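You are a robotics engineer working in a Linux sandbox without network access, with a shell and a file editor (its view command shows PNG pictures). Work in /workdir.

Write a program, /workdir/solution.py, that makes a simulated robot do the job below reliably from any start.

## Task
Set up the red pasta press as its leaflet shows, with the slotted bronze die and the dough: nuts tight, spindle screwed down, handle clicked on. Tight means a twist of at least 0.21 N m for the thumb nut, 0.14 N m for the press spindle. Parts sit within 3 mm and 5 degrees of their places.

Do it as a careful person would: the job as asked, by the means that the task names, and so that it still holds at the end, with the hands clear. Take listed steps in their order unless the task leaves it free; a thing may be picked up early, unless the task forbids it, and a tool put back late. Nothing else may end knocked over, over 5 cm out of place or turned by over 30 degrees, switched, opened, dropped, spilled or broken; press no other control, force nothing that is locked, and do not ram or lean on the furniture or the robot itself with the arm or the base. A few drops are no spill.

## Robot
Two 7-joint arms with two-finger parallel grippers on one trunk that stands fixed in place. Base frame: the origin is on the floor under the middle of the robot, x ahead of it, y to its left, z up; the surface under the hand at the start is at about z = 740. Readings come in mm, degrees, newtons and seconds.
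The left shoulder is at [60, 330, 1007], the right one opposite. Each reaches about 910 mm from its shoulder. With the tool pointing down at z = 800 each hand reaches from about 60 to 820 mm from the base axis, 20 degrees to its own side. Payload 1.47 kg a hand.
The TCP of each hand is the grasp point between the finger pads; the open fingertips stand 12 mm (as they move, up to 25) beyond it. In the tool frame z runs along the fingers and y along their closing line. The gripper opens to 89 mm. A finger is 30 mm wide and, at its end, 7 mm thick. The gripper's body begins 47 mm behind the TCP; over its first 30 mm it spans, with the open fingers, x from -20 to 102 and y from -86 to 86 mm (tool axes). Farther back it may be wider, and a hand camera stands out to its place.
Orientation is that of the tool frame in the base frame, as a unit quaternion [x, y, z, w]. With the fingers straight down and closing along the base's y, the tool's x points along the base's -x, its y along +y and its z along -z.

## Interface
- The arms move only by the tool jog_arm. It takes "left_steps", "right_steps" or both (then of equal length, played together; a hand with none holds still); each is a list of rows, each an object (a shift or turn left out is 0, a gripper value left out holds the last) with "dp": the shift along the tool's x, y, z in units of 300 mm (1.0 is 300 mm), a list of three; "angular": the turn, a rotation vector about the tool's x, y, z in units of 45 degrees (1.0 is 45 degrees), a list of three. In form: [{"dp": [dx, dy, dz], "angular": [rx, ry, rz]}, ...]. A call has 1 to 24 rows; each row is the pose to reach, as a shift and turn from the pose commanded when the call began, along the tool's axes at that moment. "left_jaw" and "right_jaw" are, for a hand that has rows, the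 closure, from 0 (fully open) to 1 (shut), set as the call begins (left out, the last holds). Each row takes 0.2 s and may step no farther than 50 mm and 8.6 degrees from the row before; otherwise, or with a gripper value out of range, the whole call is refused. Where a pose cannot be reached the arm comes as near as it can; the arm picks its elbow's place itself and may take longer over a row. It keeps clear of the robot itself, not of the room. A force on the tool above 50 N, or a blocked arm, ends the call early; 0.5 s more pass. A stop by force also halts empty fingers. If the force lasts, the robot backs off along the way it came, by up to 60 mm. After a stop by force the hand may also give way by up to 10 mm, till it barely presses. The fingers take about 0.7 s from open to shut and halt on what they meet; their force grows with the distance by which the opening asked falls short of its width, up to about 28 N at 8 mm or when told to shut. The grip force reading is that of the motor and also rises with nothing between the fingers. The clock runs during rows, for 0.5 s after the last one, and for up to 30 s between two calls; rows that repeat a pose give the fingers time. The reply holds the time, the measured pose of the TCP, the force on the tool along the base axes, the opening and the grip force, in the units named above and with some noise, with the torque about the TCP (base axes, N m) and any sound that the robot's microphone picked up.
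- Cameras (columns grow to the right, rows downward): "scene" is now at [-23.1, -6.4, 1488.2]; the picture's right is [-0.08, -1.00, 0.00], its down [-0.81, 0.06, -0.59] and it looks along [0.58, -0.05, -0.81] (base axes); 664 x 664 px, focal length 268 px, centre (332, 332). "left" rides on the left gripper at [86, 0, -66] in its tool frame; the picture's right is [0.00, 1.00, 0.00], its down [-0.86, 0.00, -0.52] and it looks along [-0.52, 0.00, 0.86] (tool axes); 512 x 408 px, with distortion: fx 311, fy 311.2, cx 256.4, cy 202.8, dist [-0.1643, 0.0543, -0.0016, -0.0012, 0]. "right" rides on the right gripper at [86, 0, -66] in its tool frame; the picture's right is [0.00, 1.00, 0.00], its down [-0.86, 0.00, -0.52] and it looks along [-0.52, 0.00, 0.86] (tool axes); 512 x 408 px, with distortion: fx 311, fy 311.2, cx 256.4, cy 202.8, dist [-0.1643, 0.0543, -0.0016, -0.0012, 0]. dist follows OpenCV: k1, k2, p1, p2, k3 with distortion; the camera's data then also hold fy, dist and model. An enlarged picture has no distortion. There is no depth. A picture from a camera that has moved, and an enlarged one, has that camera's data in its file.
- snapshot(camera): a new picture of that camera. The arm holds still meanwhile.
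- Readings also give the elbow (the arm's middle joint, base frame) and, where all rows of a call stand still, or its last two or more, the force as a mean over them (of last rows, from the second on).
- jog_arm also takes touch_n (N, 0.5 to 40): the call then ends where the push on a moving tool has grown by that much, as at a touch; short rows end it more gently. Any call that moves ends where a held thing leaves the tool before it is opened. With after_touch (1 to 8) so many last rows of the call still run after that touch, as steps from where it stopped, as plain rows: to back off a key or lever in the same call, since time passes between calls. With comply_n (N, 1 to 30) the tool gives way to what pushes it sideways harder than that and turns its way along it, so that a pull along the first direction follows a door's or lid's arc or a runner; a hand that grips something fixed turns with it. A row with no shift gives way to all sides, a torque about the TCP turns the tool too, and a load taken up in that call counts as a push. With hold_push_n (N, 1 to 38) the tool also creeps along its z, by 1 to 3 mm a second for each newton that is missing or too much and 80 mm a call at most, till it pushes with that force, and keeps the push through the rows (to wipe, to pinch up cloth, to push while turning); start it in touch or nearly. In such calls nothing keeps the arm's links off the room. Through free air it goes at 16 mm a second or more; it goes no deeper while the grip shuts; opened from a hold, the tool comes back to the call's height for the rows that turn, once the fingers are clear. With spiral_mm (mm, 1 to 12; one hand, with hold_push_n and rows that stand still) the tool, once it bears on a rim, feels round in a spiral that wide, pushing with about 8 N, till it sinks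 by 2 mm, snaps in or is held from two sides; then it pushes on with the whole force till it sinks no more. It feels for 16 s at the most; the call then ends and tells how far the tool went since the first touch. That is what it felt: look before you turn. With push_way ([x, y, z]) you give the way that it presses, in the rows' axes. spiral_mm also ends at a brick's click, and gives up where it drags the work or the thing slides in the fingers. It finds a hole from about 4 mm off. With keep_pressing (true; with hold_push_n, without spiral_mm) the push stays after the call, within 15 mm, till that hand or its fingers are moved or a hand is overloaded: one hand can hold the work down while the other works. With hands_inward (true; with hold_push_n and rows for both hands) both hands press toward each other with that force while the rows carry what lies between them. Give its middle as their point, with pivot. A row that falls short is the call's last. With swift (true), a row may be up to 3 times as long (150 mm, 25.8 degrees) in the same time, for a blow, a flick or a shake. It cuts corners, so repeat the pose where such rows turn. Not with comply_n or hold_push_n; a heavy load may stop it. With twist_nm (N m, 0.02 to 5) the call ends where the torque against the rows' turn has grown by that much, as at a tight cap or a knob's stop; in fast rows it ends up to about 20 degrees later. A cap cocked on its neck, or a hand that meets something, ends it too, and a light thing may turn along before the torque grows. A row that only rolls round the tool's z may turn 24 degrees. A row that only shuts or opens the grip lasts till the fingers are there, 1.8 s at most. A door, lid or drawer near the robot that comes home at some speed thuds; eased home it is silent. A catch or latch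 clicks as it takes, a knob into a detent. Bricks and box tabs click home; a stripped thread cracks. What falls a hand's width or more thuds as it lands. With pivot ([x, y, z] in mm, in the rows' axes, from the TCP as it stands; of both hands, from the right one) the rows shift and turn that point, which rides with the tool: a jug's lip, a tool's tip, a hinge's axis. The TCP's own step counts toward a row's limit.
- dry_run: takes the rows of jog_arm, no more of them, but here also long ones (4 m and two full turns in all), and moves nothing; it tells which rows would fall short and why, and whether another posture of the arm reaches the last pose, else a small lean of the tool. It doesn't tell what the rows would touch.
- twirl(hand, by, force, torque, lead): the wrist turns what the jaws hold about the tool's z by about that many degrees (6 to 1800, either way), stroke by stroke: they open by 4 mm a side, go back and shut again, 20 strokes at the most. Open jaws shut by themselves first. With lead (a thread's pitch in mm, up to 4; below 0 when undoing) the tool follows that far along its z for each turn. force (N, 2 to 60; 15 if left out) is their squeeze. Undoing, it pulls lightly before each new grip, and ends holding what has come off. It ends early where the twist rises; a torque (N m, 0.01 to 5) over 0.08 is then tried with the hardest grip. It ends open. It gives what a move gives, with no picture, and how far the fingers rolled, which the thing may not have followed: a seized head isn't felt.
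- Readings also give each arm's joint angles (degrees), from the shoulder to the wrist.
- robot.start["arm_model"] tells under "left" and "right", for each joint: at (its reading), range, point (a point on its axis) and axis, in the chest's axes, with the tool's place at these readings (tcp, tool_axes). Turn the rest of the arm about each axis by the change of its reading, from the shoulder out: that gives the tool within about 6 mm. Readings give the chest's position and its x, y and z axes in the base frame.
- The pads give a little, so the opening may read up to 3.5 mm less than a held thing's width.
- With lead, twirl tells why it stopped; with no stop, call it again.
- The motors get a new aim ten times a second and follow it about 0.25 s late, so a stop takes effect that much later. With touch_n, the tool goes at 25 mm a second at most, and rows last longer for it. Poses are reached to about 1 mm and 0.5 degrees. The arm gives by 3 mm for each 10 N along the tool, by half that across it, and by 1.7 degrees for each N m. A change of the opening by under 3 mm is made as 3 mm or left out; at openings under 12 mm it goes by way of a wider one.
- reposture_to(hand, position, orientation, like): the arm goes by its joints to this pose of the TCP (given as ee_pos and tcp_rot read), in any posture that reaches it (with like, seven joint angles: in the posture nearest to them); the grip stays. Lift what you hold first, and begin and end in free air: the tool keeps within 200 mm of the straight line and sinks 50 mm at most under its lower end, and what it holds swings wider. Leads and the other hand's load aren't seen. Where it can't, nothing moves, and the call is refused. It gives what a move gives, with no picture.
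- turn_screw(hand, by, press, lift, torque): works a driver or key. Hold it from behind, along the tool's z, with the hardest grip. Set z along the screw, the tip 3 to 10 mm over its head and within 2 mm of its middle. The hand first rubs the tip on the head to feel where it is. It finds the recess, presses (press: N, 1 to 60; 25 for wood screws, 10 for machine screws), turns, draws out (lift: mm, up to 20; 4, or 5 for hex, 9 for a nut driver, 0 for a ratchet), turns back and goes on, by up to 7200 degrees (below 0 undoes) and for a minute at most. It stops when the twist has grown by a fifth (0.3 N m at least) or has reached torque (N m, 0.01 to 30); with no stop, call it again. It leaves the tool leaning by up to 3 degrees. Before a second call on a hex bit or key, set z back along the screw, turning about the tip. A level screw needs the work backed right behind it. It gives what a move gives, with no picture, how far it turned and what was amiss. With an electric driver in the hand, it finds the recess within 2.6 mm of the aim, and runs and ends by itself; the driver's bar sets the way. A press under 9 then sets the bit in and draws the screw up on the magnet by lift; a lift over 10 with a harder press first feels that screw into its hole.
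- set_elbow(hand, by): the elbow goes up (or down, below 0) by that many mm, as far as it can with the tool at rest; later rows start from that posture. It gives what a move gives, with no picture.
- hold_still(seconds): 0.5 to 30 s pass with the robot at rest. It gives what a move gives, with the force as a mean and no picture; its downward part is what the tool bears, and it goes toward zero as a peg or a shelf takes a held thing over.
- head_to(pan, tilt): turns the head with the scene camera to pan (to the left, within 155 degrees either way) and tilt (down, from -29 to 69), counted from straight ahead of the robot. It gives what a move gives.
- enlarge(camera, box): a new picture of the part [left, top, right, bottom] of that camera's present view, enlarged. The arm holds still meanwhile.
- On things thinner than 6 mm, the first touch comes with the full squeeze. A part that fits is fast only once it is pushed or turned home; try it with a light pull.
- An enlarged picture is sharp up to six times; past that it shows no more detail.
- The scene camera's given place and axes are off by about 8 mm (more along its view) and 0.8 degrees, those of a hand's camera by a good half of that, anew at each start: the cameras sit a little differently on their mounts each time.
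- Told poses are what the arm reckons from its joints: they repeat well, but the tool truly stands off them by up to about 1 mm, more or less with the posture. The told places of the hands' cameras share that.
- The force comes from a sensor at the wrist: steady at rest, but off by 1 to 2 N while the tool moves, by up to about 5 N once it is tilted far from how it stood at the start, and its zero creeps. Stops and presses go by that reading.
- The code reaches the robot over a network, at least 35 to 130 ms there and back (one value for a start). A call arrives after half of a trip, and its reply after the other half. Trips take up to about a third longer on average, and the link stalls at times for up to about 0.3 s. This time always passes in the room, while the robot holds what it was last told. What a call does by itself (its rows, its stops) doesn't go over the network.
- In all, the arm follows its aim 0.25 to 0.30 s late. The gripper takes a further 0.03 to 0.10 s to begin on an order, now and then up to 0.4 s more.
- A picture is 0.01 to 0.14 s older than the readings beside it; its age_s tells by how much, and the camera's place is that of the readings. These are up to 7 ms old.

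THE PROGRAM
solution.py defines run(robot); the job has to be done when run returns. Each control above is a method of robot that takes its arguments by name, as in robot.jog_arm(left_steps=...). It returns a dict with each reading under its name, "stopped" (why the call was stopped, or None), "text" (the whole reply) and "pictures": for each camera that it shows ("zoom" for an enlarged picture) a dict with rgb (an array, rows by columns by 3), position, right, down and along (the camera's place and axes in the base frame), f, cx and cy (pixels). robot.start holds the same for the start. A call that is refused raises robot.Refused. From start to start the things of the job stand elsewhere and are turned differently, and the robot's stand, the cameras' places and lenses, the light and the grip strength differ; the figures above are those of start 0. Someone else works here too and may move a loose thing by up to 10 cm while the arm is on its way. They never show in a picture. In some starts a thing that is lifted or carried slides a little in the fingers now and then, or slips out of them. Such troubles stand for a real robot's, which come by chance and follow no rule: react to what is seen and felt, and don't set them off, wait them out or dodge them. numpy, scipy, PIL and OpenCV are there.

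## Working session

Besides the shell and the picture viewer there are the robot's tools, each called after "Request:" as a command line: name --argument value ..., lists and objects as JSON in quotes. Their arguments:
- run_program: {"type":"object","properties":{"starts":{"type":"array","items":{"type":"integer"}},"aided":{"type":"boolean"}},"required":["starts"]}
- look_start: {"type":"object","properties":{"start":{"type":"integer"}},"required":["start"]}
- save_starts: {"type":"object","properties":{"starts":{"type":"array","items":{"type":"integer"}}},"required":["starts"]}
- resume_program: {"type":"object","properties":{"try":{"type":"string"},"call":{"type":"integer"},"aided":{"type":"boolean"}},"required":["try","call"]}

Start 0 reads:
t: 0.0
left_ee_pos: [371.8, 123.1, 1096.1]
left_tcp_rot: [0.0, 1.0, 0.0, 0.0]
left_force: [0.0, 0.0, 0.0]
left_torque: [0.0, 0.0, 0.0]
left_gripper_width: 88.9
left_finger_force: 0.0
left_joint angles: [46.9, -20.3, -10.7, 115.6, -3.7, 84.4, -142.8]
left_elbow: [30.8, 374.8, 1300.1]
right_ee_pos: [366.0, -138.3, 1104.7]
right_tcp_rot: [-0.001, 1.0, 0.0, 0.0]
right_force: [0.0, 0.0, 0.0]
right_torque: [0.0, 0.0, 0.0]
right_gripper_width: 88.9
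right_finger_force: 0.1
right_joint angles: [58.5, -24.0, -20.3, 116.0, -8.1, 86.7, -139.8]
right_elbow: [37.1, -403.0, 1295.0]
chest position: [0.1, -0.1, 1007.2]
chest axes: [[1.0, 0.0004, 0.0], [-0.0004, 1.0, 0.0], [0.0, 0.0, 1.0]]
head pan, tilt: [-4.6, 54.2]
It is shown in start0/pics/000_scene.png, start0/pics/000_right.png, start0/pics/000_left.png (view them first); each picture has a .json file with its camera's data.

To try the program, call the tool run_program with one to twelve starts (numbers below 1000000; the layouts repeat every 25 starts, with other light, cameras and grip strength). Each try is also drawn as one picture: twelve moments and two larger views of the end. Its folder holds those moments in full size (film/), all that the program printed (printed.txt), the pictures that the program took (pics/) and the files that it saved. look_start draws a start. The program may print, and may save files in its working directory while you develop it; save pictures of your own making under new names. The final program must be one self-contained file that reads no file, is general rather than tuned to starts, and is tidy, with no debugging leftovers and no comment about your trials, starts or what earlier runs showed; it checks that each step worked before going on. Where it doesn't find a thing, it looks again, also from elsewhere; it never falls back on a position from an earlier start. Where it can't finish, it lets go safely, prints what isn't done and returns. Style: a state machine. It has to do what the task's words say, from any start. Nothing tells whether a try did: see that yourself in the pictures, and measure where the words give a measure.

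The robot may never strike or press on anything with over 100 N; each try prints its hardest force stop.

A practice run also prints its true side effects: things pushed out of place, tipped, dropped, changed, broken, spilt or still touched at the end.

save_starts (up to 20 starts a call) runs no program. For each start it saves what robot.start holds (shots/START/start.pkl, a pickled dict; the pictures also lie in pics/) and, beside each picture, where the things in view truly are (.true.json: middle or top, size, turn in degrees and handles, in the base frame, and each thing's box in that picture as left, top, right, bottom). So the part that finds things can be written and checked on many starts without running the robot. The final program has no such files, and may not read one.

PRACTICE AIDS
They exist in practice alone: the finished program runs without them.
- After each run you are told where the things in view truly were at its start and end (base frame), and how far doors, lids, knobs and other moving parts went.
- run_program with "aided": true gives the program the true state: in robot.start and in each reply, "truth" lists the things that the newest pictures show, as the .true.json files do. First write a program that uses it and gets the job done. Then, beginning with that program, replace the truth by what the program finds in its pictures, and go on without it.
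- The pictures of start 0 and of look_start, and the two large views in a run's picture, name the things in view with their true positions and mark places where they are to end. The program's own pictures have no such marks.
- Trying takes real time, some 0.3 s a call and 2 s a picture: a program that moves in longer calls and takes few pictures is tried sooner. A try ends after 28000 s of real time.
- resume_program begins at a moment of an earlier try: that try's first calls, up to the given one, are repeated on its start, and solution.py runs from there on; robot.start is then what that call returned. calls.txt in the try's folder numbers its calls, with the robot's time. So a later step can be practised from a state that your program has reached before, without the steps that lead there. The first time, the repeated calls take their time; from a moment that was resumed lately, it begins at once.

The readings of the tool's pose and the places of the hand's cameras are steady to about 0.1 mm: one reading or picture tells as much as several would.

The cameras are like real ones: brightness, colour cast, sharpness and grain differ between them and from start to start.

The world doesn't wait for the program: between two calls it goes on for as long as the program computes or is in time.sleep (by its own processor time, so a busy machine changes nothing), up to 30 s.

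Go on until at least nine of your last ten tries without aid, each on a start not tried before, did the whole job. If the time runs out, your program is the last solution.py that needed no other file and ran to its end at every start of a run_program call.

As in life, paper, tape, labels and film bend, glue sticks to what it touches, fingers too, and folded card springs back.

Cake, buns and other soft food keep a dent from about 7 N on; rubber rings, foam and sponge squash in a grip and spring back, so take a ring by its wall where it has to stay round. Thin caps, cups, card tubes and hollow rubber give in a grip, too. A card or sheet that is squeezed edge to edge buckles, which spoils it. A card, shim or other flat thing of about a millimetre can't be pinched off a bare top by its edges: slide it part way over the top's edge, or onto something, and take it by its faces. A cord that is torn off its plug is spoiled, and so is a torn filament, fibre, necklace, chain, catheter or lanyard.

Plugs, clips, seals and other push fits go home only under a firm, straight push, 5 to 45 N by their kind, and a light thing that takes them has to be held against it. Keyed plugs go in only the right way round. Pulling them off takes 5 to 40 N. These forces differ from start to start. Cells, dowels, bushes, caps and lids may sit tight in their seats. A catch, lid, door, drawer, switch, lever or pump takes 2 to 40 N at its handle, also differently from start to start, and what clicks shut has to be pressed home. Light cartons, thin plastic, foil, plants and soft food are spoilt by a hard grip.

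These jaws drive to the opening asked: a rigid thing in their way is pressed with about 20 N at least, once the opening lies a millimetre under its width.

```bash
cd /workdir; ls -laR . | head -50; cat start0/pics/*.json; nproc; free -g; python3 -c "import cv2, scipy, numpy; print(cv2.__version__, scipy.__version__, numpy.__version__)"; pip list 2>/dev/null
```

```text
.:
total 16
drwxr-xr-x  4 agent agent 4096 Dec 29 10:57 .
drwxr-xr-x 22 root  root  4096 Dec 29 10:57 ..
drwxr-xr-x  2 agent agent 4096 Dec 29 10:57 pics
drwxr-xr-x  3 agent agent 4096 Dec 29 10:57 start0

./pics:
total 8
drwxr-xr-x 2 agent agent 4096 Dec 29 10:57 .
drwxr-xr-x 4 agent agent 4096 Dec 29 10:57 ..

./start0:
total 12
drwxr-xr-x 3 agent agent 4096 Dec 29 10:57 .
drwxr-xr-x 4 agent agent 4096 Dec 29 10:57 ..
drwxr-xr-x 2 agent agent 4096 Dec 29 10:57 pics

./start0/pics:
total 1224
drwxr-xr-x 2 agent agent   4096 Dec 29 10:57 .
drwxr-xr-x 3 agent agent   4096 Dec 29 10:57 ..
-rw-r--r-- 1 agent agent    274 Jan  1  1970 000_left.json
-rw-r--r-- 1 agent agent 276563 Jan  1  1970 000_left.png
-rw-r--r-- 1 agent agent    274 Jan  1  1970 000_right.json
-rw-r--r-- 1 agent agent 270921 Jan  1  1970 000_right.png
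-rw-r--r-- 1 agent agent    195 Jan  1  1970 000_scene.json
-rw-r--r-- 1 agent agent 679549 Jan  1  1970 000_scene.png
{"position": [284.6, 122.8, 1161.6], "right": [-0.0005, 1.0, 0.0009], "down": [0.8559, -0.0001, 0.5172], "along": [0.5172, 0.0011, -0.8559], "f": 311.0, "cx": 256.4, "cy": 202.8, "fy": 311.2, "dist": [-0.1643, 0.0543, -0.0016, -0.0012, 0], "model": "radial", "age_s": 0.091}{"position": [278.9, -139.6, 1170.8], "right": [-0.0014, 1.0, 0.0008], "down": [0.8561, 0.0008, 0.5168], "along": [0.5168, 0.0013, -0.8561], "f": 311.0, "cx": 256.4, "cy": 202.8, "fy": 311.2, "dist": [-0.1643, 0.0543, -0.0016, -0.0012, 0], "model": "radial", "age_s": 0.072}{"position": [-23.1, -6.4, 1488.2], "right": [-0.0799, -0.9968, 0.0], "down": [-0.808, 0.0648, -0.5856], "along": [0.5837, -0.0468, -0.8106], "f": 267.7, "cx": 332.0, "cy": 332.0, "age_s": 0.095}2
               total        used        free      shared  buff/cache   available
Mem:               3           0           3           0           0           3
Swap:              0           0           0
4.12.0 1.16.1 2.3.5
```

View /workdir/start0/pics/000_scene.png

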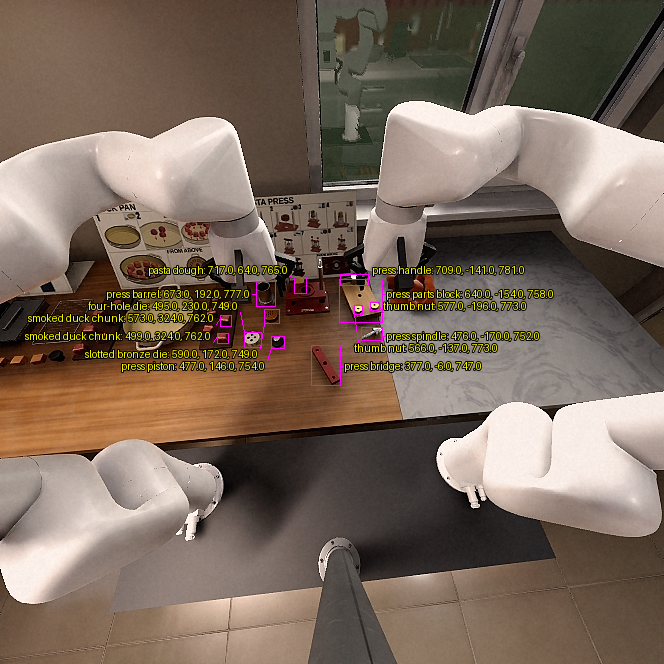

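View /workdir/start0/pics/000_right.png

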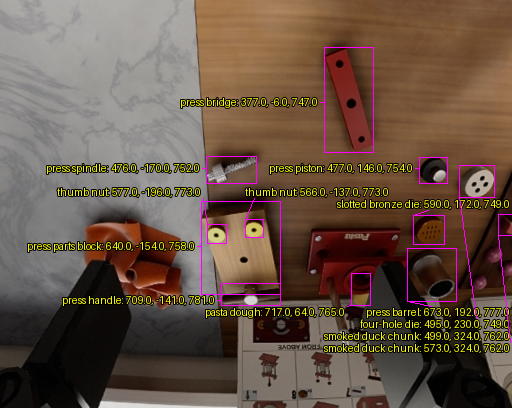

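View /workdir/start0/pics/000_left.png

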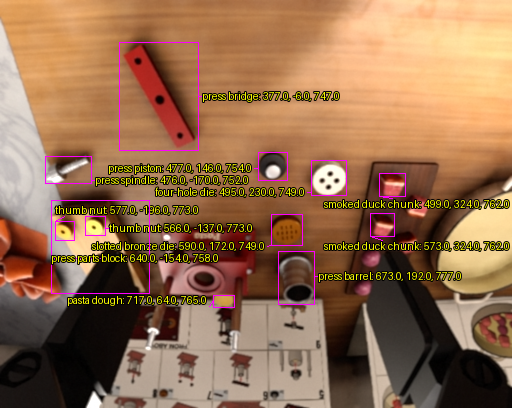

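Request:
save_starts --starts '[0,1,2,3,4,5,6,7,8,9,10,11,12]'

```text
shots/0: start.pkl, pics/000_scene.true.json, pics/000_right.true.json, pics/000_left.true.json
shots/1: start.pkl, pics/000_scene.true.json, pics/000_right.true.json, pics/000_left.true.json
shots/2: start.pkl, pics/000_scene.true.json, pics/000_right.true.json, pics/000_left.true.json
shots/3: start.pkl, pics/000_scene.true.json, pics/000_right.true.json, pics/000_left.true.json
shots/4: start.pkl, pics/000_scene.true.json, pics/000_right.true.json, pics/000_left.true.json
shots/5: start.pkl, pics/000_scene.true.json, pics/000_right.true.json, pics/000_left.true.json
shots/6: start.pkl, pics/000_scene.true.json, pics/000_right.true.json, pics/000_left.true.json
shots/7: start.pkl, pics/000_scene.true.json, pics/000_right.true.json, pics/000_left.true.json
shots/8: start.pkl, pics/000_scene.true.json, pics/000_right.true.json, pics/000_left.true.json
shots/9: start.pkl, pics/000_scene.true.json, pics/000_right.true.json, pics/000_left.true.json
shots/10: start.pkl, pics/000_scene.true.json, pics/000_right.true.json, pics/000_left.true.json
shots/11: start.pkl, pics/000_scene.true.json, pics/000_right.true.json, pics/000_left.true.json
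shots/12: start.pkl, pics/000_scene.true.json, pics/000_right.true.json, pics/000_left.true.json
```

```bash
cd /workdir; cat > solution.py <<'EOF'
import numpy as np
def run(robot):
    s = robot.start
    for k,v in s.items():
        if k!='pictures': print(k, ':', v)
    r = robot.enlarge(camera="scene", box=[245,180,365,300])
    print(r.keys()); print(r['text'])
    r = robot.enlarge(camera="scene", box=[235,250,395,410])
EOF
```

```text
(no output)
```

Request:
run_program --starts '[0]' --aided true

```text
start 0: the program ran to its end; ended at 0 s after 2 calls; force stops 0; side effects: none; picture: runs/002_start0/film.png
truly, at the start (base frame, mm): slotted bronze die middle [590.0, 172.0, 749.0], turned 7.0 degrees; press barrel middle [673.0, 192.0, 777.0], turned -169.0 degrees; pasta dough middle [717.0, 64.0, 765.0], turned -72.0 degrees; press piston middle [477.0, 146.0, 754.0], turned 152.0 degrees; press bridge middle [377.0, -6.0, 747.0], turned 24.0 degrees; thumb nut middle [566.0, -137.0, 773.0], turned 100.0 degrees; thumb nut middle [577.0, -196.0, 773.0], turned 100.0 degrees; press spindle middle [476.0, -170.0, 752.0], turned -179.0 degrees; press handle middle [709.0, -141.0, 781.0], turned -80.0 degrees; four-hole die middle [495.0, 230.0, 749.0], turned -90.0 degrees; smoked duck chunk middle [499.0, 324.0, 762.0], turned 87.0 degrees; smoked duck chunk middle [573.0, 324.0, 762.0], turned 77.0 degrees; press parts block middle [640.0, -154.0, 758.0], turned -80.0 degrees
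truly, at the end (base frame, mm): slotted bronze die middle [590.0, 172.0, 749.0], turned 7.0 degrees; press barrel middle [673.0, 192.0, 777.0], turned -169.0 degrees; pasta dough middle [717.0, 64.0, 765.0], turned -72.0 degrees; press piston middle [477.0, 146.0, 754.0], turned 152.0 degrees; press bridge middle [377.0, -6.0, 747.0], turned 24.0 degrees; thumb nut middle [566.0, -137.0, 773.0], turned 100.0 degrees; thumb nut middle [577.0, -196.0, 773.0], turned 100.0 degrees; press spindle middle [476.0, -170.0, 752.0], turned -179.0 degrees; press handle middle [709.0, -141.0, 781.0], turned -80.0 degrees; four-hole die middle [495.0, 230.0, 749.0], turned -90.0 degrees; smoked duck chunk middle [499.0, 324.0, 762.0], turned 87.0 degrees; smoked duck chunk middle [573.0, 324.0, 762.0], turned 77.0 degrees; press parts block middle [640.0, -154.0, 758.0], turned -80.0 degrees
781.0]}, {'name': 'press spindle', 'centre': [476.0, -170.0, 752.0], 'size': [28.0, 28.0, 76.0], 'yaw': -179.0, 'tilt': 81, 'foot_top_z': [727.0, 776.0]}, {'name': 'press handle', 'centre': [709.0, -141.0, 781.0], 'size': [104.0, 26.0, 30.0], 'yaw': -80.0, 'tilt': 0, 'foot_top_z': [766.0, 796.0]}, {'name': 'four-hole die', 'centre': [495.0, 230.0, 749.0], 'size': [50.0, 50.0, 18.0], 'yaw': -90.0, 'tilt': 0, 'foot_top_z': [740.0, 758.0]}, {'name': 'smoked duck chunk', 'centre': [499.0, 324.0, 762.0], 'size': [32.0, 24.0, 26.0], 'yaw': 87.0, 'tilt': 90, 'foot_top_z': [750.0, 774.0]}, {'name': 'smoked duck chunk', 'centre': [573.0, 324.0, 762.0], 'size': [32.0, 24.0, 26.0], 'yaw': 77.0, 'tilt': 90, 'foot_top_z': [750.0, 774.0]}, {'name': 'press parts block', 'centre': [640.0, -154.0, 758.0], 'size': [100.0, 190.0, 36.0], 'yaw': -80.0, 'tilt': 0, 'foot_top_z': [740.0, 776.0]}]
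arm_model : {'left': {'at': [46.88, -20.29, -10.69, 115.62, -3.72, 84.37, -142.78], 'range': [[-175.0, 175.0], [-116.0, 118.0], [-175.0, 175.0], [-3.0, 181.0], [-175.0, 175.0], [-95.0, 178.0], [-175.0, 175.0]], 'point': [[60.0, 330.0, 0.0], [60.0, 330.0, 0.0], [-9.4, 404.1, 274.8], [30.7, 375.5, 292.7], [311.3, 168.8, 336.0], [311.3, 168.8, 336.0], [371.8, 122.9, 238.9]], 'axis': [[0.0, 0.0, -1.0], [0.7299, 0.6836, 0.0], [0.237, -0.2531, -0.938], [0.5983, 0.7987, -0.0643], [-0.7926, 0.6017, 0.0984], [0.6046, 0.7965, 0.0002], [0.0001, -0.0003, 1.0]], 'slides': [False, False, False, False, False, False, False], 'tcp': [371.8, 122.9, 89.1], 'tool_axes': [[-1.0, -0.0004, 0.0001], [-0.0004, 1.0, 0.0003], [-0.0001, 0.0003, -1.0]]}, 'right': {'at': [58.46, -24.05, -20.32, 116.01, -8.12, 86.73, -139.81], 'range': [[-175.0, 175.0], [-116.0, 118.0], [-175.0, 175.0], [-3.0, 181.0], [-175.0, 175.0], [-95.0, 178.0], [-175.0, 175.0]], 'point': [[60.0, -330.0, 0.0], [60.0, -330.0, 0.0], [-2.4, -431.8, 267.6], [36.6, -403.0, 287.6], [308.0, -187.6, 344.7], [308.0, -187.6, 344.7], [366.0, -138.5, 247.7]], 'axis': [[0.0, 0.0, 1.0], [-0.8523, 0.523, 0.0], [-0.2131, -0.3473, 0.9132], [-0.6334, 0.7608, 0.1415], [0.762, 0.645, -0.0571], [-0.6461, 0.7633, 0.0005], [-0.0004, 0.0004, -1.0]], 'slides': [False, False, False, False, False, False, False], 'tcp': [366.0, -138.4, 97.9], 'tool_axes': [[-1.0, -0.001, 0.0004], [-0.001, 1.0, 0.0004], [-0.0004, 0.0004, -1.0]]}}
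dict_keys(['stopped', 'text', '5.53 times; it has an f, cx and cy of its own', 'truth', 'pictures'])
5.53 times; it has an f, cx and cy of its own
```

```bash
cd /workdir; ls -R runs | head -40; cat runs/002_start0/printed.txt | cut -c1-3000 | head -40; cat shots/0/pics/000_scene.true.json
```

```text
runs:
002_start0

runs/002_start0:
calls.txt
film
film.png
pics
printed.txt
solution.py

runs/002_start0/film:
00_0s.png
01_0s.png
02_0s.png
03_0s.png
04_0s.png
05_0s.png
06_0s.png
07_0s.png
08_0s.png
09_0s.png
10_0s.png
11_0s.png

runs/002_start0/pics:
000_left.json
000_left.png
000_right.json
000_right.png
000_scene.json
000_scene.png
001_zoom.json
001_zoom.png
002_zoom.json
002_zoom.png
stopped : None
text : t: 0.0
left_ee_pos: [371.8, 123.1, 1096.1]
left_tcp_rot: [0.0, 1.0, 0.0, 0.0]
left_force: [0.0, 0.0, 0.0]
left_torque: [0.0, 0.0, 0.0]
left_gripper_width: 88.9
left_finger_force: 0.0
left_joint angles: [46.9, -20.3, -10.7, 115.6, -3.7, 84.4, -142.8]
left_elbow: [30.8, 374.8, 1300.1]
right_ee_pos: [366.0, -138.3, 1104.7]
right_tcp_rot: [-0.001, 1.0, 0.0, 0.0]
right_force: [0.0, 0.0, 0.0]
right_torque: [0.0, 0.0, 0.0]
right_gripper_width: 88.9
right_finger_force: 0.1
right_joint angles: [58.5, -24.0, -20.3, 116.0, -8.1, 86.7, -139.8]
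right_elbow: [37.1, -403.0, 1295.0]
chest position: [0.1, -0.1, 1007.2]
chest axes: [[1.0, 0.0004, 0.0], [-0.0004, 1.0, 0.0], [0.0, 0.0, 1.0]]
head pan, tilt: [-4.6, 54.2]
t : 0.0
left_ee_pos : [371.8, 123.1, 1096.1]
left_tcp_rot : [0.0, 1.0, 0.0, 0.0]
left_force : [0.0, 0.0, 0.0]
left_torque : [0.0, 0.0, 0.0]
left_gripper_width : 88.9
left_finger_force : 0.0
left_joint angles : [46.9, -20.3, -10.7, 115.6, -3.7, 84.4, -142.8]
left_elbow : [30.8, 374.8, 1300.1]
right_ee_pos : [366.0, -138.3, 1104.7]
right_tcp_rot : [-0.001, 1.0, 0.0, 0.0]
right_force : [0.0, 0.0, 0.0]
right_torque : [0.0, 0.0, 0.0]
right_gripper_width : 88.9
right_finger_force : 0.1
right_joint angles : [58.5, -24.0, -20.3, 116.0, -8.1, 86.7, -139.8]
right_elbow : [37.1, -403.0, 1295.0]
chest position : [0.1, -0.1, 1007.2]
chest axes : [[1.0, 0.0004, 0.0], [-0.0004, 1.0, 0.0], [0.0, 0.0, 1.0]]
{"time_s": 0.0, "things": [{"name": "slotted bronze die", "centre": [590.0, 172.0, 749.0], "size": [50.0, 50.0, 18.0], "yaw": 7.0, "tilt": 0, "foot_top_z": [740.0, 758.0], "box": [264, 309, 279, 323]}, {"name": "press barrel", "centre": [673.0, 192.0, 777.0], "size": [58.0, 58.0, 75.0], "yaw": -169.0, "tilt": 0, "foot_top_z": [740.0, 815.0], "box": [256, 281, 275, 306]}, {"name": "pasta dough", "centre": [717.0, 64.0, 765.0], "size": [39.0, 39.0, 50.0], "yaw": -72.0, "tilt": 0, "foot_top_z": [740.0, 790.0], "box": [294, 277, 306, 293]}, {"name": "press piston", "centre": [477.0, 146.0, 754.0], "size": [41.0, 41.0, 28.0], "yaw": 152.0, "tilt": 0, "foot_top_z": [740.0, 768.0], "box": [271, 336, 284, 348]}, {"name": "press bridge", "centre": [377.0, -6.0, 747.0], "size": [140.0, 28.0, 14.0], "yaw": 24.0, "tilt": 0, "foot_top_z": [740.0, 754.0], "box": [311, 345, 340, 385]}, {"name": "thumb nut", "centre": [566.0, -137.0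, 773.0], "size": [28.0, 28.0, 15.0], "yaw": 100.0, "tilt": 0, "foot_top_z": [766.0, 781.0], "box": [354, 305, 362, 314]}, {"name": "thumb nut", "centre": [577.0, -196.0, 773.0], "size": [28.0, 28.0, 15.0], "yaw": 100.0, "tilt": 0, "foot_top_z": [766.0, 781.0], "box": [370, 302, 379, 310]}, {"name": "press spindle", "centre": [476.0, -170.0, 752.0], "size": [28.0, 28.0, 76.0], "yaw": -179.0, "tilt": 81, "foot_top_z": [727.0, 776.0], "box": [361, 327, 382, 340]}, {"name": "press handle", "centre": [709.0, -141.0, 781.0], "size": [104.0, 26.0, 30.0], "yaw": -80.0, "tilt": 0, "foot_top_z": [766.0, 796.0], "box": [340, 274, 368, 285]}, {"name": "four-hole die", "centre": [495.0, 230.0, 749.0], "size": [50.0, 50.0, 18.0], "yaw": -90.0, "tilt": 0, "foot_top_z": [740.0, 758.0], "box": [244, 332, 261, 347]}, {"name": "smoked duck chunk", "centre": [499.0, 324.0, 762.0], "size": [32.0, 24.0, 26.0], "yaw": 87.0, "tilt": 90, "foot_top_z": [750.0, 774.0], "box": [217, 333, 228, 343]}, {"name": "smoked duck chunk", "centre": [573.0, 324.0, 762.0], "size": [32.0, 24.0, 26.0], "yaw": 77.0, "tilt": 90, "foot_top_z": [750.0, 774.0], "box": [220, 315, 231, 326]}, {"name": "press parts block", "centre": [640.0, -154.0, 758.0], "size": [100.0, 190.0, 36.0], "yaw": -80.0, "tilt": 0, "foot_top_z": [740.0, 776.0], "box": [339, 279, 382, 322]}]}
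```

View /workdir/runs/002_start0/pics/001_zoom.png

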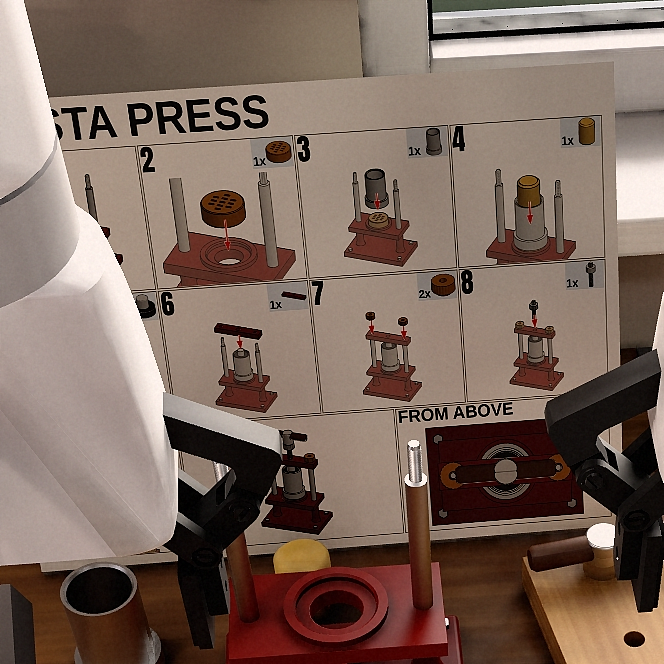

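View /workdir/runs/002_start0/pics/002_zoom.png

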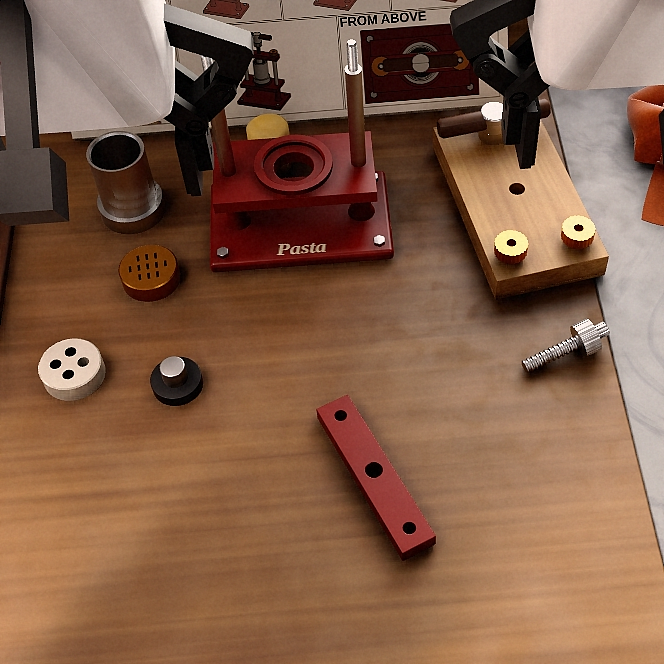

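View /workdir/runs/002_start0/film.png

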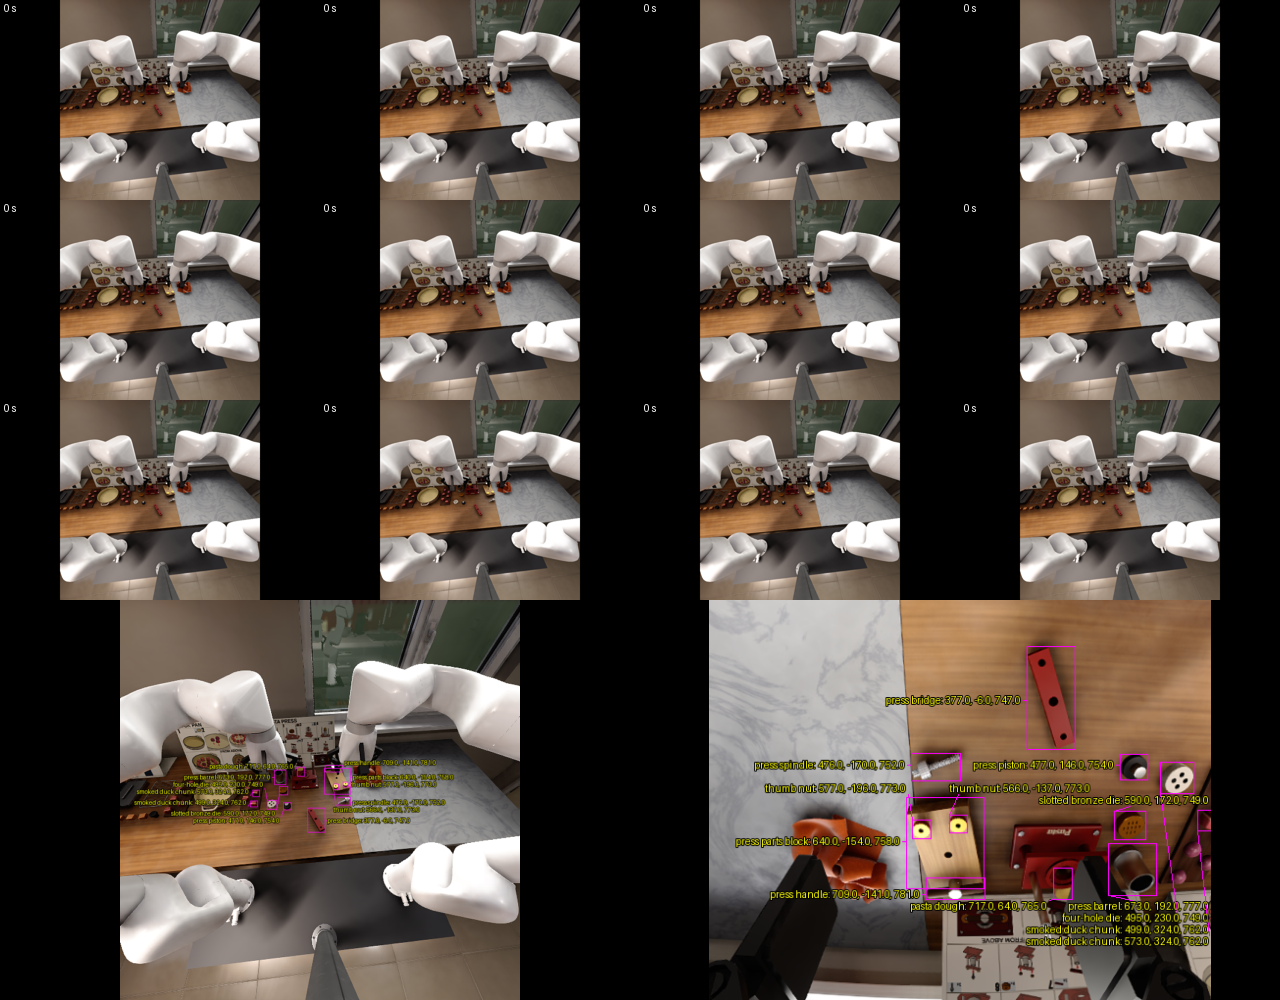

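```bash
cd /workdir; cat > /tmp/a.py <<'EOF'
import json, glob, pickle
import numpy as np
for s in range(13):
    th={}
    L=[]
    for c in ['scene','left','right']:
        d=json.load(open(f'shots/{s}/pics/000_{c}.true.json'))
        for t in d['things']:
            k=(t['name'],tuple(t['centre'] if 'centre' in t else t.get('top')))
            th[k]=t
    st=pickle.load(open(f'shots/{s}/start.pkl','rb'))
    print('START',s, st['left_ee_pos'], st['right_ee_pos'], st['chest position'], st['head pan, tilt'])
    for k,t in sorted(th.items()):
        print('   ',t['name'],t.get('centre'),t['size'],t['yaw'],t['tilt'],t['foot_top_z'], {a:b for a,b in t.items() if a not in ('name','centre','size','yaw','tilt','foot_top_z','box')})
EOF
python3 /tmp/a.py
```

```text
START 0 [371.8, 123.1, 1096.1] [366.0, -138.3, 1104.7] [0.1, -0.1, 1007.2] [-4.6, 54.2]
    four-hole die [495.0, 230.0, 749.0] [50.0, 50.0, 18.0] -90.0 0 [740.0, 758.0] {}
    pasta dough [717.0, 64.0, 765.0] [39.0, 39.0, 50.0] -72.0 0 [740.0, 790.0] {}
    press barrel [673.0, 192.0, 777.0] [58.0, 58.0, 75.0] -169.0 0 [740.0, 815.0] {}
    press bridge [377.0, -6.0, 747.0] [140.0, 28.0, 14.0] 24.0 0 [740.0, 754.0] {}
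    press handle [709.0, -141.0, 781.0] [104.0, 26.0, 30.0] -80.0 0 [766.0, 796.0] {}
    press parts block [640.0, -154.0, 758.0] [100.0, 190.0, 36.0] -80.0 0 [740.0, 776.0] {}
    press piston [477.0, 146.0, 754.0] [41.0, 41.0, 28.0] 152.0 0 [740.0, 768.0] {}
    press spindle [476.0, -170.0, 752.0] [28.0, 28.0, 76.0] -179.0 81 [727.0, 776.0] {}
    slotted bronze die [590.0, 172.0, 749.0] [50.0, 50.0, 18.0] 7.0 0 [740.0, 758.0] {}
    smoked duck chunk [499.0, 324.0, 762.0] [32.0, 24.0, 26.0] 87.0 90 [750.0, 774.0] {}
    smoked duck chunk [573.0, 324.0, 762.0] [32.0, 24.0, 26.0] 77.0 90 [750.0, 774.0] {}
    thumb nut [566.0, -137.0, 773.0] [28.0, 28.0, 15.0] 100.0 0 [766.0, 781.0] {}
    thumb nut [577.0, -196.0, 773.0] [28.0, 28.0, 15.0] 100.0 0 [766.0, 781.0] {}
START 1 [356.4, 161.8, 1165.4] [376.5, -108.9, 1142.6] [0.2, 0.0, 1006.9] [4.7, 44.0]
    four-hole die [495.0, 230.0, 749.0] [50.0, 50.0, 18.0] -90.0 0 [740.0, 758.0] {}
    pasta dough [719.0, 142.0, 765.0] [39.0, 39.0, 50.0] 8.0 0 [740.0, 790.0] {}
    press barrel [421.0, 50.0, 777.0] [58.0, 58.0, 75.0] -94.0 0 [740.0, 815.0] {}
    press bridge [517.0, 80.0, 747.0] [140.0, 28.0, 14.0] 112.0 0 [740.0, 754.0] {}
    press handle [716.0, -139.0, 781.0] [104.0, 26.0, 30.0] -101.0 0 [766.0, 796.0] {}
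    press piston [407.0, -58.0, 754.0] [41.0, 41.0, 28.0] 47.0 0 [740.0, 768.0] {}
    slotted bronze die [620.0, 190.0, 749.0] [50.0, 50.0, 18.0] -179.0 0 [740.0, 758.0] {}
    thumb nut [573.0, -141.0, 773.0] [28.0, 28.0, 15.0] 79.0 0 [766.0, 781.0] {}
    thumb nut [584.0, -82.0, 773.0] [28.0, 28.0, 15.0] 79.0 0 [766.0, 781.0] {}
START 2 [356.6, 162.3, 1160.0] [378.4, -99.5, 1148.2] [0.2, 0.1, 1006.9] [0.9, 51.1]
    four-hole die [495.0, 280.0, 749.0] [50.0, 50.0, 18.0] -90.0 0 [740.0, 758.0] {}
    pasta dough [458.0, -141.0, 765.0] [39.0, 39.0, 50.0] 155.0 0 [740.0, 790.0] {}
    press barrel [710.0, 255.0, 777.0] [58.0, 58.0, 75.0] -84.0 0 [740.0, 815.0] {}
    press bridge [432.0, 214.0, 747.0] [140.0, 28.0, 14.0] -89.0 0 [740.0, 754.0] {}
    press handle [690.0, -89.0, 781.0] [104.0, 26.0, 30.0] -91.0 0 [766.0, 796.0] {}
    press piston [558.0, 67.0, 754.0] [41.0, 41.0, 28.0] 86.0 0 [740.0, 768.0] {}
    press spindle [484.0, 54.0, 752.0] [28.0, 28.0, 76.0] 88.0 80 [730.0, 774.0] {}
    slotted bronze die [590.0, 261.0, 749.0] [50.0, 50.0, 18.0] 119.0 0 [740.0, 758.0] {}
    thumb nut [549.0, -116.0, 773.0] [28.0, 28.0, 15.0] 89.0 0 [766.0, 781.0] {}
    thumb nut [551.0, -56.0, 773.0] [28.0, 28.0, 15.0] 89.0 0 [766.0, 781.0] {}
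START 3 [349.4, 177.2, 1151.0] [362.7, -148.0, 1105.6] [-0.2, -0.0, 1006.9] [3.7, 50.0]
    four-hole die [495.0, 280.0, 749.0] [50.0, 50.0, 18.0] -90.0 0 [740.0, 758.0] {}
    pasta dough [440.0, 63.0, 765.0] [39.0, 39.0, 50.0] 92.0 0 [740.0, 790.0] {}
    press barrel [608.0, 279.0, 777.0] [58.0, 58.0, 75.0] 163.0 0 [740.0, 815.0] {}
    press bridge [722.0, 113.0, 747.0] [140.0, 28.0, 14.0] 77.0 0 [740.0, 754.0] {}
    press handle [725.0, -70.0, 781.0] [104.0, 26.0, 30.0] -90.0 0 [766.0, 796.0] {}
    press piston [539.0, 58.0, 754.0] [41.0, 41.0, 28.0] -32.0 0 [740.0, 768.0] {}
    press spindle [550.0, -158.0, 752.0] [28.0, 28.0, 76.0] -5.0 80 [730.0, 774.0] {}
    slotted bronze die [550.0, 180.0, 749.0] [50.0, 50.0, 18.0] -171.0 0 [740.0, 758.0] {}
    thumb nut [585.0, -100.0, 773.0] [28.0, 28.0, 15.0] 90.0 0 [766.0, 781.0] {}
    thumb nut [585.0, -40.0, 773.0] [28.0, 28.0, 15.0] 90.0 0 [766.0, 781.0] {}
START 4 [367.0, 135.9, 1148.1] [358.2, -157.6, 1167.8] [-0.0, 0.1, 1007.0] [0.7, 49.5]
    four-hole die [545.0, 180.0, 749.0] [50.0, 50.0, 18.0] -90.0 0 [740.0, 758.0] {}
    pasta dough [571.0, 113.0, 765.0] [39.0, 39.0, 50.0] -114.0 0 [740.0, 790.0] {}
    press barrel [754.0, 184.0, 777.0] [58.0, 58.0, 75.0] -94.0 0 [740.0, 815.0] {}
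    press bridge [500.0, -66.0, 747.0] [140.0, 28.0, 14.0] -176.0 0 [740.0, 754.0] {}
    press handle [734.0, -199.0, 781.0] [104.0, 26.0, 30.0] -102.0 0 [766.0, 796.0] {}
    press piston [563.0, 18.0, 754.0] [41.0, 41.0, 28.0] 116.0 0 [740.0, 768.0] {}
    press spindle [509.0, -152.0, 752.0] [28.0, 28.0, 76.0] 136.0 80 [730.0, 774.0] {}
    slotted bronze die [678.0, 184.0, 749.0] [50.0, 50.0, 18.0] -78.0 0 [740.0, 758.0] {}
    smoked duck chunk [549.0, 274.0, 762.0] [32.0, 24.0, 26.0] 87.0 90 [750.0, 774.0] {}
    thumb nut [591.0, -198.0, 773.0] [28.0, 28.0, 15.0] 78.0 0 [766.0, 781.0] {}
    thumb nut [604.0, -140.0, 773.0] [28.0, 28.0, 15.0] 78.0 0 [766.0, 781.0] {}
START 5 [384.6, 73.0, 1112.5] [373.3, -273.7, 1126.2] [0.0, -0.1, 1007.1] [-11.3, 52.3]
    four-hole die [495.0, 130.0, 749.0] [50.0, 50.0, 18.0] -90.0 0 [740.0, 758.0] {}
    pasta dough [573.0, 97.0, 765.0] [39.0, 39.0, 50.0] 24.0 0 [740.0, 790.0] {}
    press barrel [709.0, 76.0, 777.0] [58.0, 58.0, 75.0] -27.0 0 [740.0, 815.0] {}
    press bridge [512.0, -63.0, 747.0] [140.0, 28.0, 14.0] -66.0 0 [740.0, 754.0] {}
    press handle [712.0, -273.0, 781.0] [104.0, 26.0, 30.0] -102.0 0 [766.0, 796.0] {}
    press piston [493.0, -299.0, 754.0] [41.0, 41.0, 28.0] -5.0 0 [740.0, 768.0] {}
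    press spindle [734.0, -15.0, 752.0] [28.0, 28.0, 76.0] -14.0 80 [730.0, 774.0] {}
    slotted bronze die [387.0, -38.0, 749.0] [50.0, 50.0, 18.0] -27.0 0 [740.0, 758.0] {}
    smoked duck chunk [499.0, 224.0, 762.0] [32.0, 24.0, 26.0] 87.0 90 [750.0, 774.0] {}
    smoked duck chunk [536.0, 276.0, 762.0] [32.0, 24.0, 26.0] -103.0 90 [750.0, 774.0] {}
    smoked duck chunk [573.0, 224.0, 762.0] [32.0, 24.0, 26.0] 77.0 90 [750.0, 774.0] {}
    thumb nut [568.0, -272.0, 773.0] [28.0, 28.0, 15.0] 78.0 0 [766.0, 781.0] {}
    thumb nut [581.0, -214.0, 773.0] [28.0, 28.0, 15.0] 78.0 0 [766.0, 781.0] {}
START 6 [365.8, 139.6, 1175.5] [364.4, -143.7, 1177.9] [-0.0, -0.2, 1007.0] [1.6, 52.7]
    pasta dough [363.0, 113.0, 765.0] [39.0, 39.0, 50.0] 140.0 0 [740.0, 790.0] {}
    press barrel [681.0, 206.0, 777.0] [58.0, 58.0, 75.0] -68.0 0 [740.0, 815.0] {}
    press bridge [363.0, -83.0, 747.0] [140.0, 28.0, 14.0] 115.0 0 [740.0, 754.0] {}
    press handle [640.0, -126.0, 781.0] [104.0, 26.0, 30.0] -64.0 0 [766.0, 796.0] {}
    press piston [512.0, 95.0, 754.0] [41.0, 41.0, 28.0] 58.0 0 [740.0, 768.0] {}
    press spindle [383.0, 34.0, 752.0] [28.0, 28.0, 76.0] -45.0 80 [730.0, 774.0] {}
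    slotted bronze die [721.0, 47.0, 749.0] [50.0, 50.0, 18.0] -149.0 0 [740.0, 758.0] {}
    thumb nut [501.0, -159.0, 773.0] [28.0, 28.0, 15.0] 116.0 0 [766.0, 781.0] {}
    thumb nut [527.0, -213.0, 773.0] [28.0, 28.0, 15.0] 116.0 0 [766.0, 781.0] {}
START 7 [369.5, 129.9, 1149.6] [360.4, -153.3, 1154.5] [-0.1, 0.2, 1007.1] [0.0, 52.1]
    four-hole die [495.0, 130.0, 749.0] [50.0, 50.0, 18.0] -90.0 0 [740.0, 758.0] {}
    pasta dough [708.0, 109.0, 765.0] [39.0, 39.0, 50.0] 153.0 0 [740.0, 790.0] {}
    press barrel [626.0, 54.0, 777.0] [58.0, 58.0, 75.0] 144.0 0 [740.0, 815.0] {}
    press bridge [435.0, -61.0, 747.0] [140.0, 28.0, 14.0] 20.0 0 [740.0, 754.0] {}
    press handle [725.0, -220.0, 781.0] [104.0, 26.0, 30.0] -90.0 0 [766.0, 796.0] {}
    press piston [499.0, -168.0, 754.0] [41.0, 41.0, 28.0] 110.0 0 [740.0, 768.0] {}
    press spindle [429.0, -233.0, 752.0] [28.0, 28.0, 76.0] -170.0 80 [732.0, 772.0] {}
    slotted bronze die [577.0, 155.0, 749.0] [50.0, 50.0, 18.0] -86.0 0 [740.0, 758.0] {}
    smoked duck chunk [499.0, 224.0, 762.0] [32.0, 24.0, 26.0] 87.0 90 [750.0, 774.0] {}
    smoked duck chunk [536.0, 276.0, 762.0] [32.0, 24.0, 26.0] -103.0 90 [750.0, 774.0] {}
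    smoked duck chunk [573.0, 224.0, 762.0] [32.0, 24.0, 26.0] 77.0 90 [750.0, 774.0] {}
    thumb nut [585.0, -250.0, 773.0] [28.0, 28.0, 15.0] 90.0 0 [766.0, 781.0] {}
    thumb nut [585.0, -190.0, 773.0] [28.0, 28.0, 15.0] 90.0 0 [766.0, 781.0] {}
START 8 [363.2, 147.3, 1158.3] [366.5, -137.7, 1103.6] [0.0, 0.1, 1006.9] [0.5, 51.0]
    four-hole die [495.0, 230.0, 749.0] [50.0, 50.0, 18.0] -90.0 0 [740.0, 758.0] {}
    pasta dough [535.0, 105.0, 765.0] [39.0, 39.0, 50.0] -170.0 0 [740.0, 790.0] {}
    press barrel [667.0, 203.0, 777.0] [58.0, 58.0, 75.0] 82.0 0 [740.0, 815.0] {}
    press bridge [439.0, 97.0, 747.0] [140.0, 28.0, 14.0] 125.0 0 [740.0, 754.0] {}
    press handle [627.0, -138.0, 781.0] [104.0, 26.0, 30.0] -77.0 0 [766.0, 796.0] {}
    press parts block [559.0, -154.0, 758.0] [100.0, 190.0, 36.0] -77.0 0 [740.0, 776.0] {}
    press piston [524.0, -21.0, 754.0] [41.0, 41.0, 28.0] 24.0 0 [740.0, 768.0] {}
    press spindle [721.0, 85.0, 752.0] [28.0, 28.0, 76.0] 57.0 80 [730.0, 774.0] {}
    slotted bronze die [572.0, 220.0, 749.0] [50.0, 50.0, 18.0] -114.0 0 [740.0, 758.0] {}
    thumb nut [484.0, -140.0, 773.0] [28.0, 28.0, 15.0] 103.0 0 [766.0, 781.0] {}
    thumb nut [497.0, -199.0, 773.0] [28.0, 28.0, 15.0] 103.0 0 [766.0, 781.0] {}
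START 9 [355.1, 165.2, 1101.3] [363.9, -145.1, 1097.9] [-0.1, -0.2, 1007.1] [-4.1, 52.8]
    four-hole die [495.0, 230.0, 749.0] [50.0, 50.0, 18.0] -90.0 0 [740.0, 758.0] {}
    pasta dough [613.0, 168.0, 765.0] [39.0, 39.0, 50.0] 26.0 0 [740.0, 790.0] {}
    press barrel [523.0, 142.0, 777.0] [58.0, 58.0, 75.0] -6.0 0 [740.0, 815.0] {}
    press bridge [435.0, 54.0, 747.0] [140.0, 28.0, 14.0] -6.0 0 [740.0, 754.0] {}
    press handle [719.0, -114.0, 781.0] [104.0, 26.0, 30.0] -89.0 0 [766.0, 796.0] {}
    press parts block [649.0, -115.0, 758.0] [100.0, 190.0, 36.0] -89.0 0 [740.0, 776.0] {}
    press piston [365.0, -18.0, 754.0] [41.0, 41.0, 28.0] 43.0 0 [740.0, 768.0] {}
    press spindle [550.0, -196.0, 752.0] [28.0, 28.0, 76.0] -35.0 80 [732.0, 772.0] {}
    slotted bronze die [690.0, 152.0, 749.0] [50.0, 50.0, 18.0] 119.0 0 [740.0, 758.0] {}
    smoked duck chunk [499.0, 324.0, 762.0] [32.0, 24.0, 26.0] 87.0 90 [750.0, 774.0] {}
    smoked duck chunk [536.0, 376.0, 762.0] [32.0, 24.0, 26.0] -103.0 90 [750.0, 774.0] {}
    smoked duck chunk [573.0, 324.0, 762.0] [32.0, 24.0, 26.0] 77.0 90 [750.0, 774.0] {}
    thumb nut [579.0, -145.0, 773.0] [28.0, 28.0, 15.0] 91.0 0 [766.0, 781.0] {}
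    thumb nut [579.0, -85.0, 773.0] [28.0, 28.0, 15.0] 91.0 0 [766.0, 781.0] {}
START 10 [342.2, 190.3, 1109.2] [413.6, -207.0, 1074.8] [-0.0, 0.0, 1006.9] [5.1, 49.1]
    four-hole die [495.0, 230.0, 749.0] [50.0, 50.0, 18.0] -90.0 0 [740.0, 758.0] {}Traceback (most recent call last):
  File "/tmp/a.py", line 14, in <module>
    print('   ',t['name'],t.get('centre'),t['size'],t['yaw'],t['tilt'],t['foot_top_z'], {a:b for a,b in t.items() if a not in ('name','centre','size','yaw','tilt','foot_top_z','box')})
                                          ~^^^^^^^^
KeyError: 'size'
```

```bash
cd /workdir; sed -i "s/t\['size'\],t\['yaw'\],t\['tilt'\],t\['foot_top_z'\]/t.get('size'),t.get('yaw'),t.get('tilt')/; s/range(13)/range(10,13)/" /tmp/a.py; python3 /tmp/a.py; python3 -c "
from PIL import Image
ims=[Image.open(f'shots/{s}/pics/000_scene.png').crop((132,150,532,450)) for s in range(1,13)]
W=Image.new('RGB',(1600,900))
for i,im in enumerate(ims): W.paste(im,((i%4)*400,(i//4)*300))
W.save('/tmp/m.png')"
```

```text
START 10 [342.2, 190.3, 1109.2] [413.6, -207.0, 1074.8] [-0.0, 0.0, 1006.9] [5.1, 49.1]
    four-hole die [495.0, 230.0, 749.0] [50.0, 50.0, 18.0] -90.0 0 {}
    napkin [682.0, -353.0, 757.0] None None None {'corners': [[584.0, -426.0, 758.0], [776.0, -390.0, 741.0], [769.0, -294.0, 751.0], [615.0, -265.0, 741.0]], 'top_z': 800.0, 'own_corners': [[725.0, -327.0, 741.0], [776.0, -390.0, 741.0], [659.0, -418.0, 741.0], [615.0, -265.0, 741.0]], 'lies_open': 0.27}
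    pasta dough [416.0, 158.0, 765.0] [39.0, 39.0, 50.0] -87.0 0 {}
    press barrel [681.0, 173.0, 777.0] [58.0, 58.0, 75.0] 74.0 0 {}
    press bridge [454.0, 3.0, 747.0] [140.0, 28.0, 14.0] -55.0 0 {}
    press handle [677.0, -137.0, 781.0] [104.0, 26.0, 30.0] -87.0 0 {}
    press parts block [607.0, -140.0, 758.0] [100.0, 190.0, 36.0] -87.0 0 {}
    press piston [355.0, -76.0, 754.0] [41.0, 41.0, 28.0] 79.0 0 {}
    press spindle [547.0, 27.0, 752.0] [28.0, 28.0, 76.0] -173.0 80 {}
    slotted bronze die [572.0, 182.0, 749.0] [50.0, 50.0, 18.0] 131.0 0 {}
    smoked duck chunk [499.0, 324.0, 762.0] [32.0, 24.0, 26.0] 87.0 90 {}
    smoked duck chunk [536.0, 376.0, 762.0] [32.0, 24.0, 26.0] -103.0 90 {}
    smoked duck chunk [573.0, 324.0, 762.0] [32.0, 24.0, 26.0] 77.0 90 {}
    thumb nut [535.0, -114.0, 773.0] [28.0, 28.0, 15.0] 93.0 0 {}
    thumb nut [538.0, -174.0, 773.0] [28.0, 28.0, 15.0] 93.0 0 {}
START 11 [352.9, 170.4, 1150.1] [368.4, -132.1, 1092.3] [-0.0, -0.1, 1007.1] [-0.5, 52.2]
    four-hole die [495.0, 230.0, 749.0] [50.0, 50.0, 18.0] -90.0 0 {}
    pasta dough [505.0, -177.0, 765.0] [39.0, 39.0, 50.0] 13.0 0 {}
    press barrel [558.0, 129.0, 777.0] [58.0, 58.0, 75.0] 112.0 0 {}
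    press bridge [483.0, 58.0, 747.0] [140.0, 28.0, 14.0] 87.0 0 {}
    press handle [723.0, -111.0, 781.0] [104.0, 26.0, 30.0] -86.0 0 {}
    press parts block [654.0, -116.0, 758.0] [100.0, 190.0, 36.0] -86.0 0 {}
    press piston [378.0, -114.0, 754.0] [41.0, 41.0, 28.0] 107.0 0 {}
    press spindle [386.0, 26.0, 752.0] [28.0, 28.0, 76.0] 98.0 80 {}
    slotted bronze die [619.0, 223.0, 749.0] [50.0, 50.0, 18.0] -134.0 0 {}
    smoked duck chunk [499.0, 324.0, 762.0] [32.0, 24.0, 26.0] 87.0 90 {}
    thumb nut [582.0, -91.0, 773.0] [28.0, 28.0, 15.0] 94.0 0 {}
    thumb nut [586.0, -151.0, 773.0] [28.0, 28.0, 15.0] 94.0 0 {}
START 12 [363.4, 145.8, 1145.9] [362.3, -147.7, 1098.7] [0.1, -0.1, 1007.1] [6.6, 51.4]
    four-hole die [495.0, 230.0, 749.0] [50.0, 50.0, 18.0] -90.0 0 {}
    pasta dough [537.0, 84.0, 765.0] [39.0, 39.0, 50.0] 56.0 0 {}
    press barrel [705.0, 241.0, 777.0] [58.0, 58.0, 75.0] 29.0 0 {}
    press bridge [493.0, -65.0, 747.0] [140.0, 28.0, 14.0] -87.0 0 {}
    press handle [701.0, -115.0, 781.0] [104.0, 26.0, 30.0] -83.0 0 {}
    press parts block [632.0, -124.0, 758.0] [100.0, 190.0, 36.0] -83.0 0 {}
    press piston [416.0, -25.0, 754.0] [41.0, 41.0, 28.0] -179.0 0 {}
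    press spindle [560.0, 160.0, 752.0] [28.0, 28.0, 76.0] -80.0 80 {}
    slotted bronze die [619.0, 251.0, 749.0] [50.0, 50.0, 18.0] -170.0 0 {}
    smoked duck chunk [499.0, 324.0, 762.0] [32.0, 24.0, 26.0] 87.0 90 {}
    thumb nut [558.0, -102.0, 773.0] [28.0, 28.0, 15.0] 97.0 0 {}
    thumb nut [566.0, -162.0, 773.0] [28.0, 28.0, 15.0] 97.0 0 {}
```

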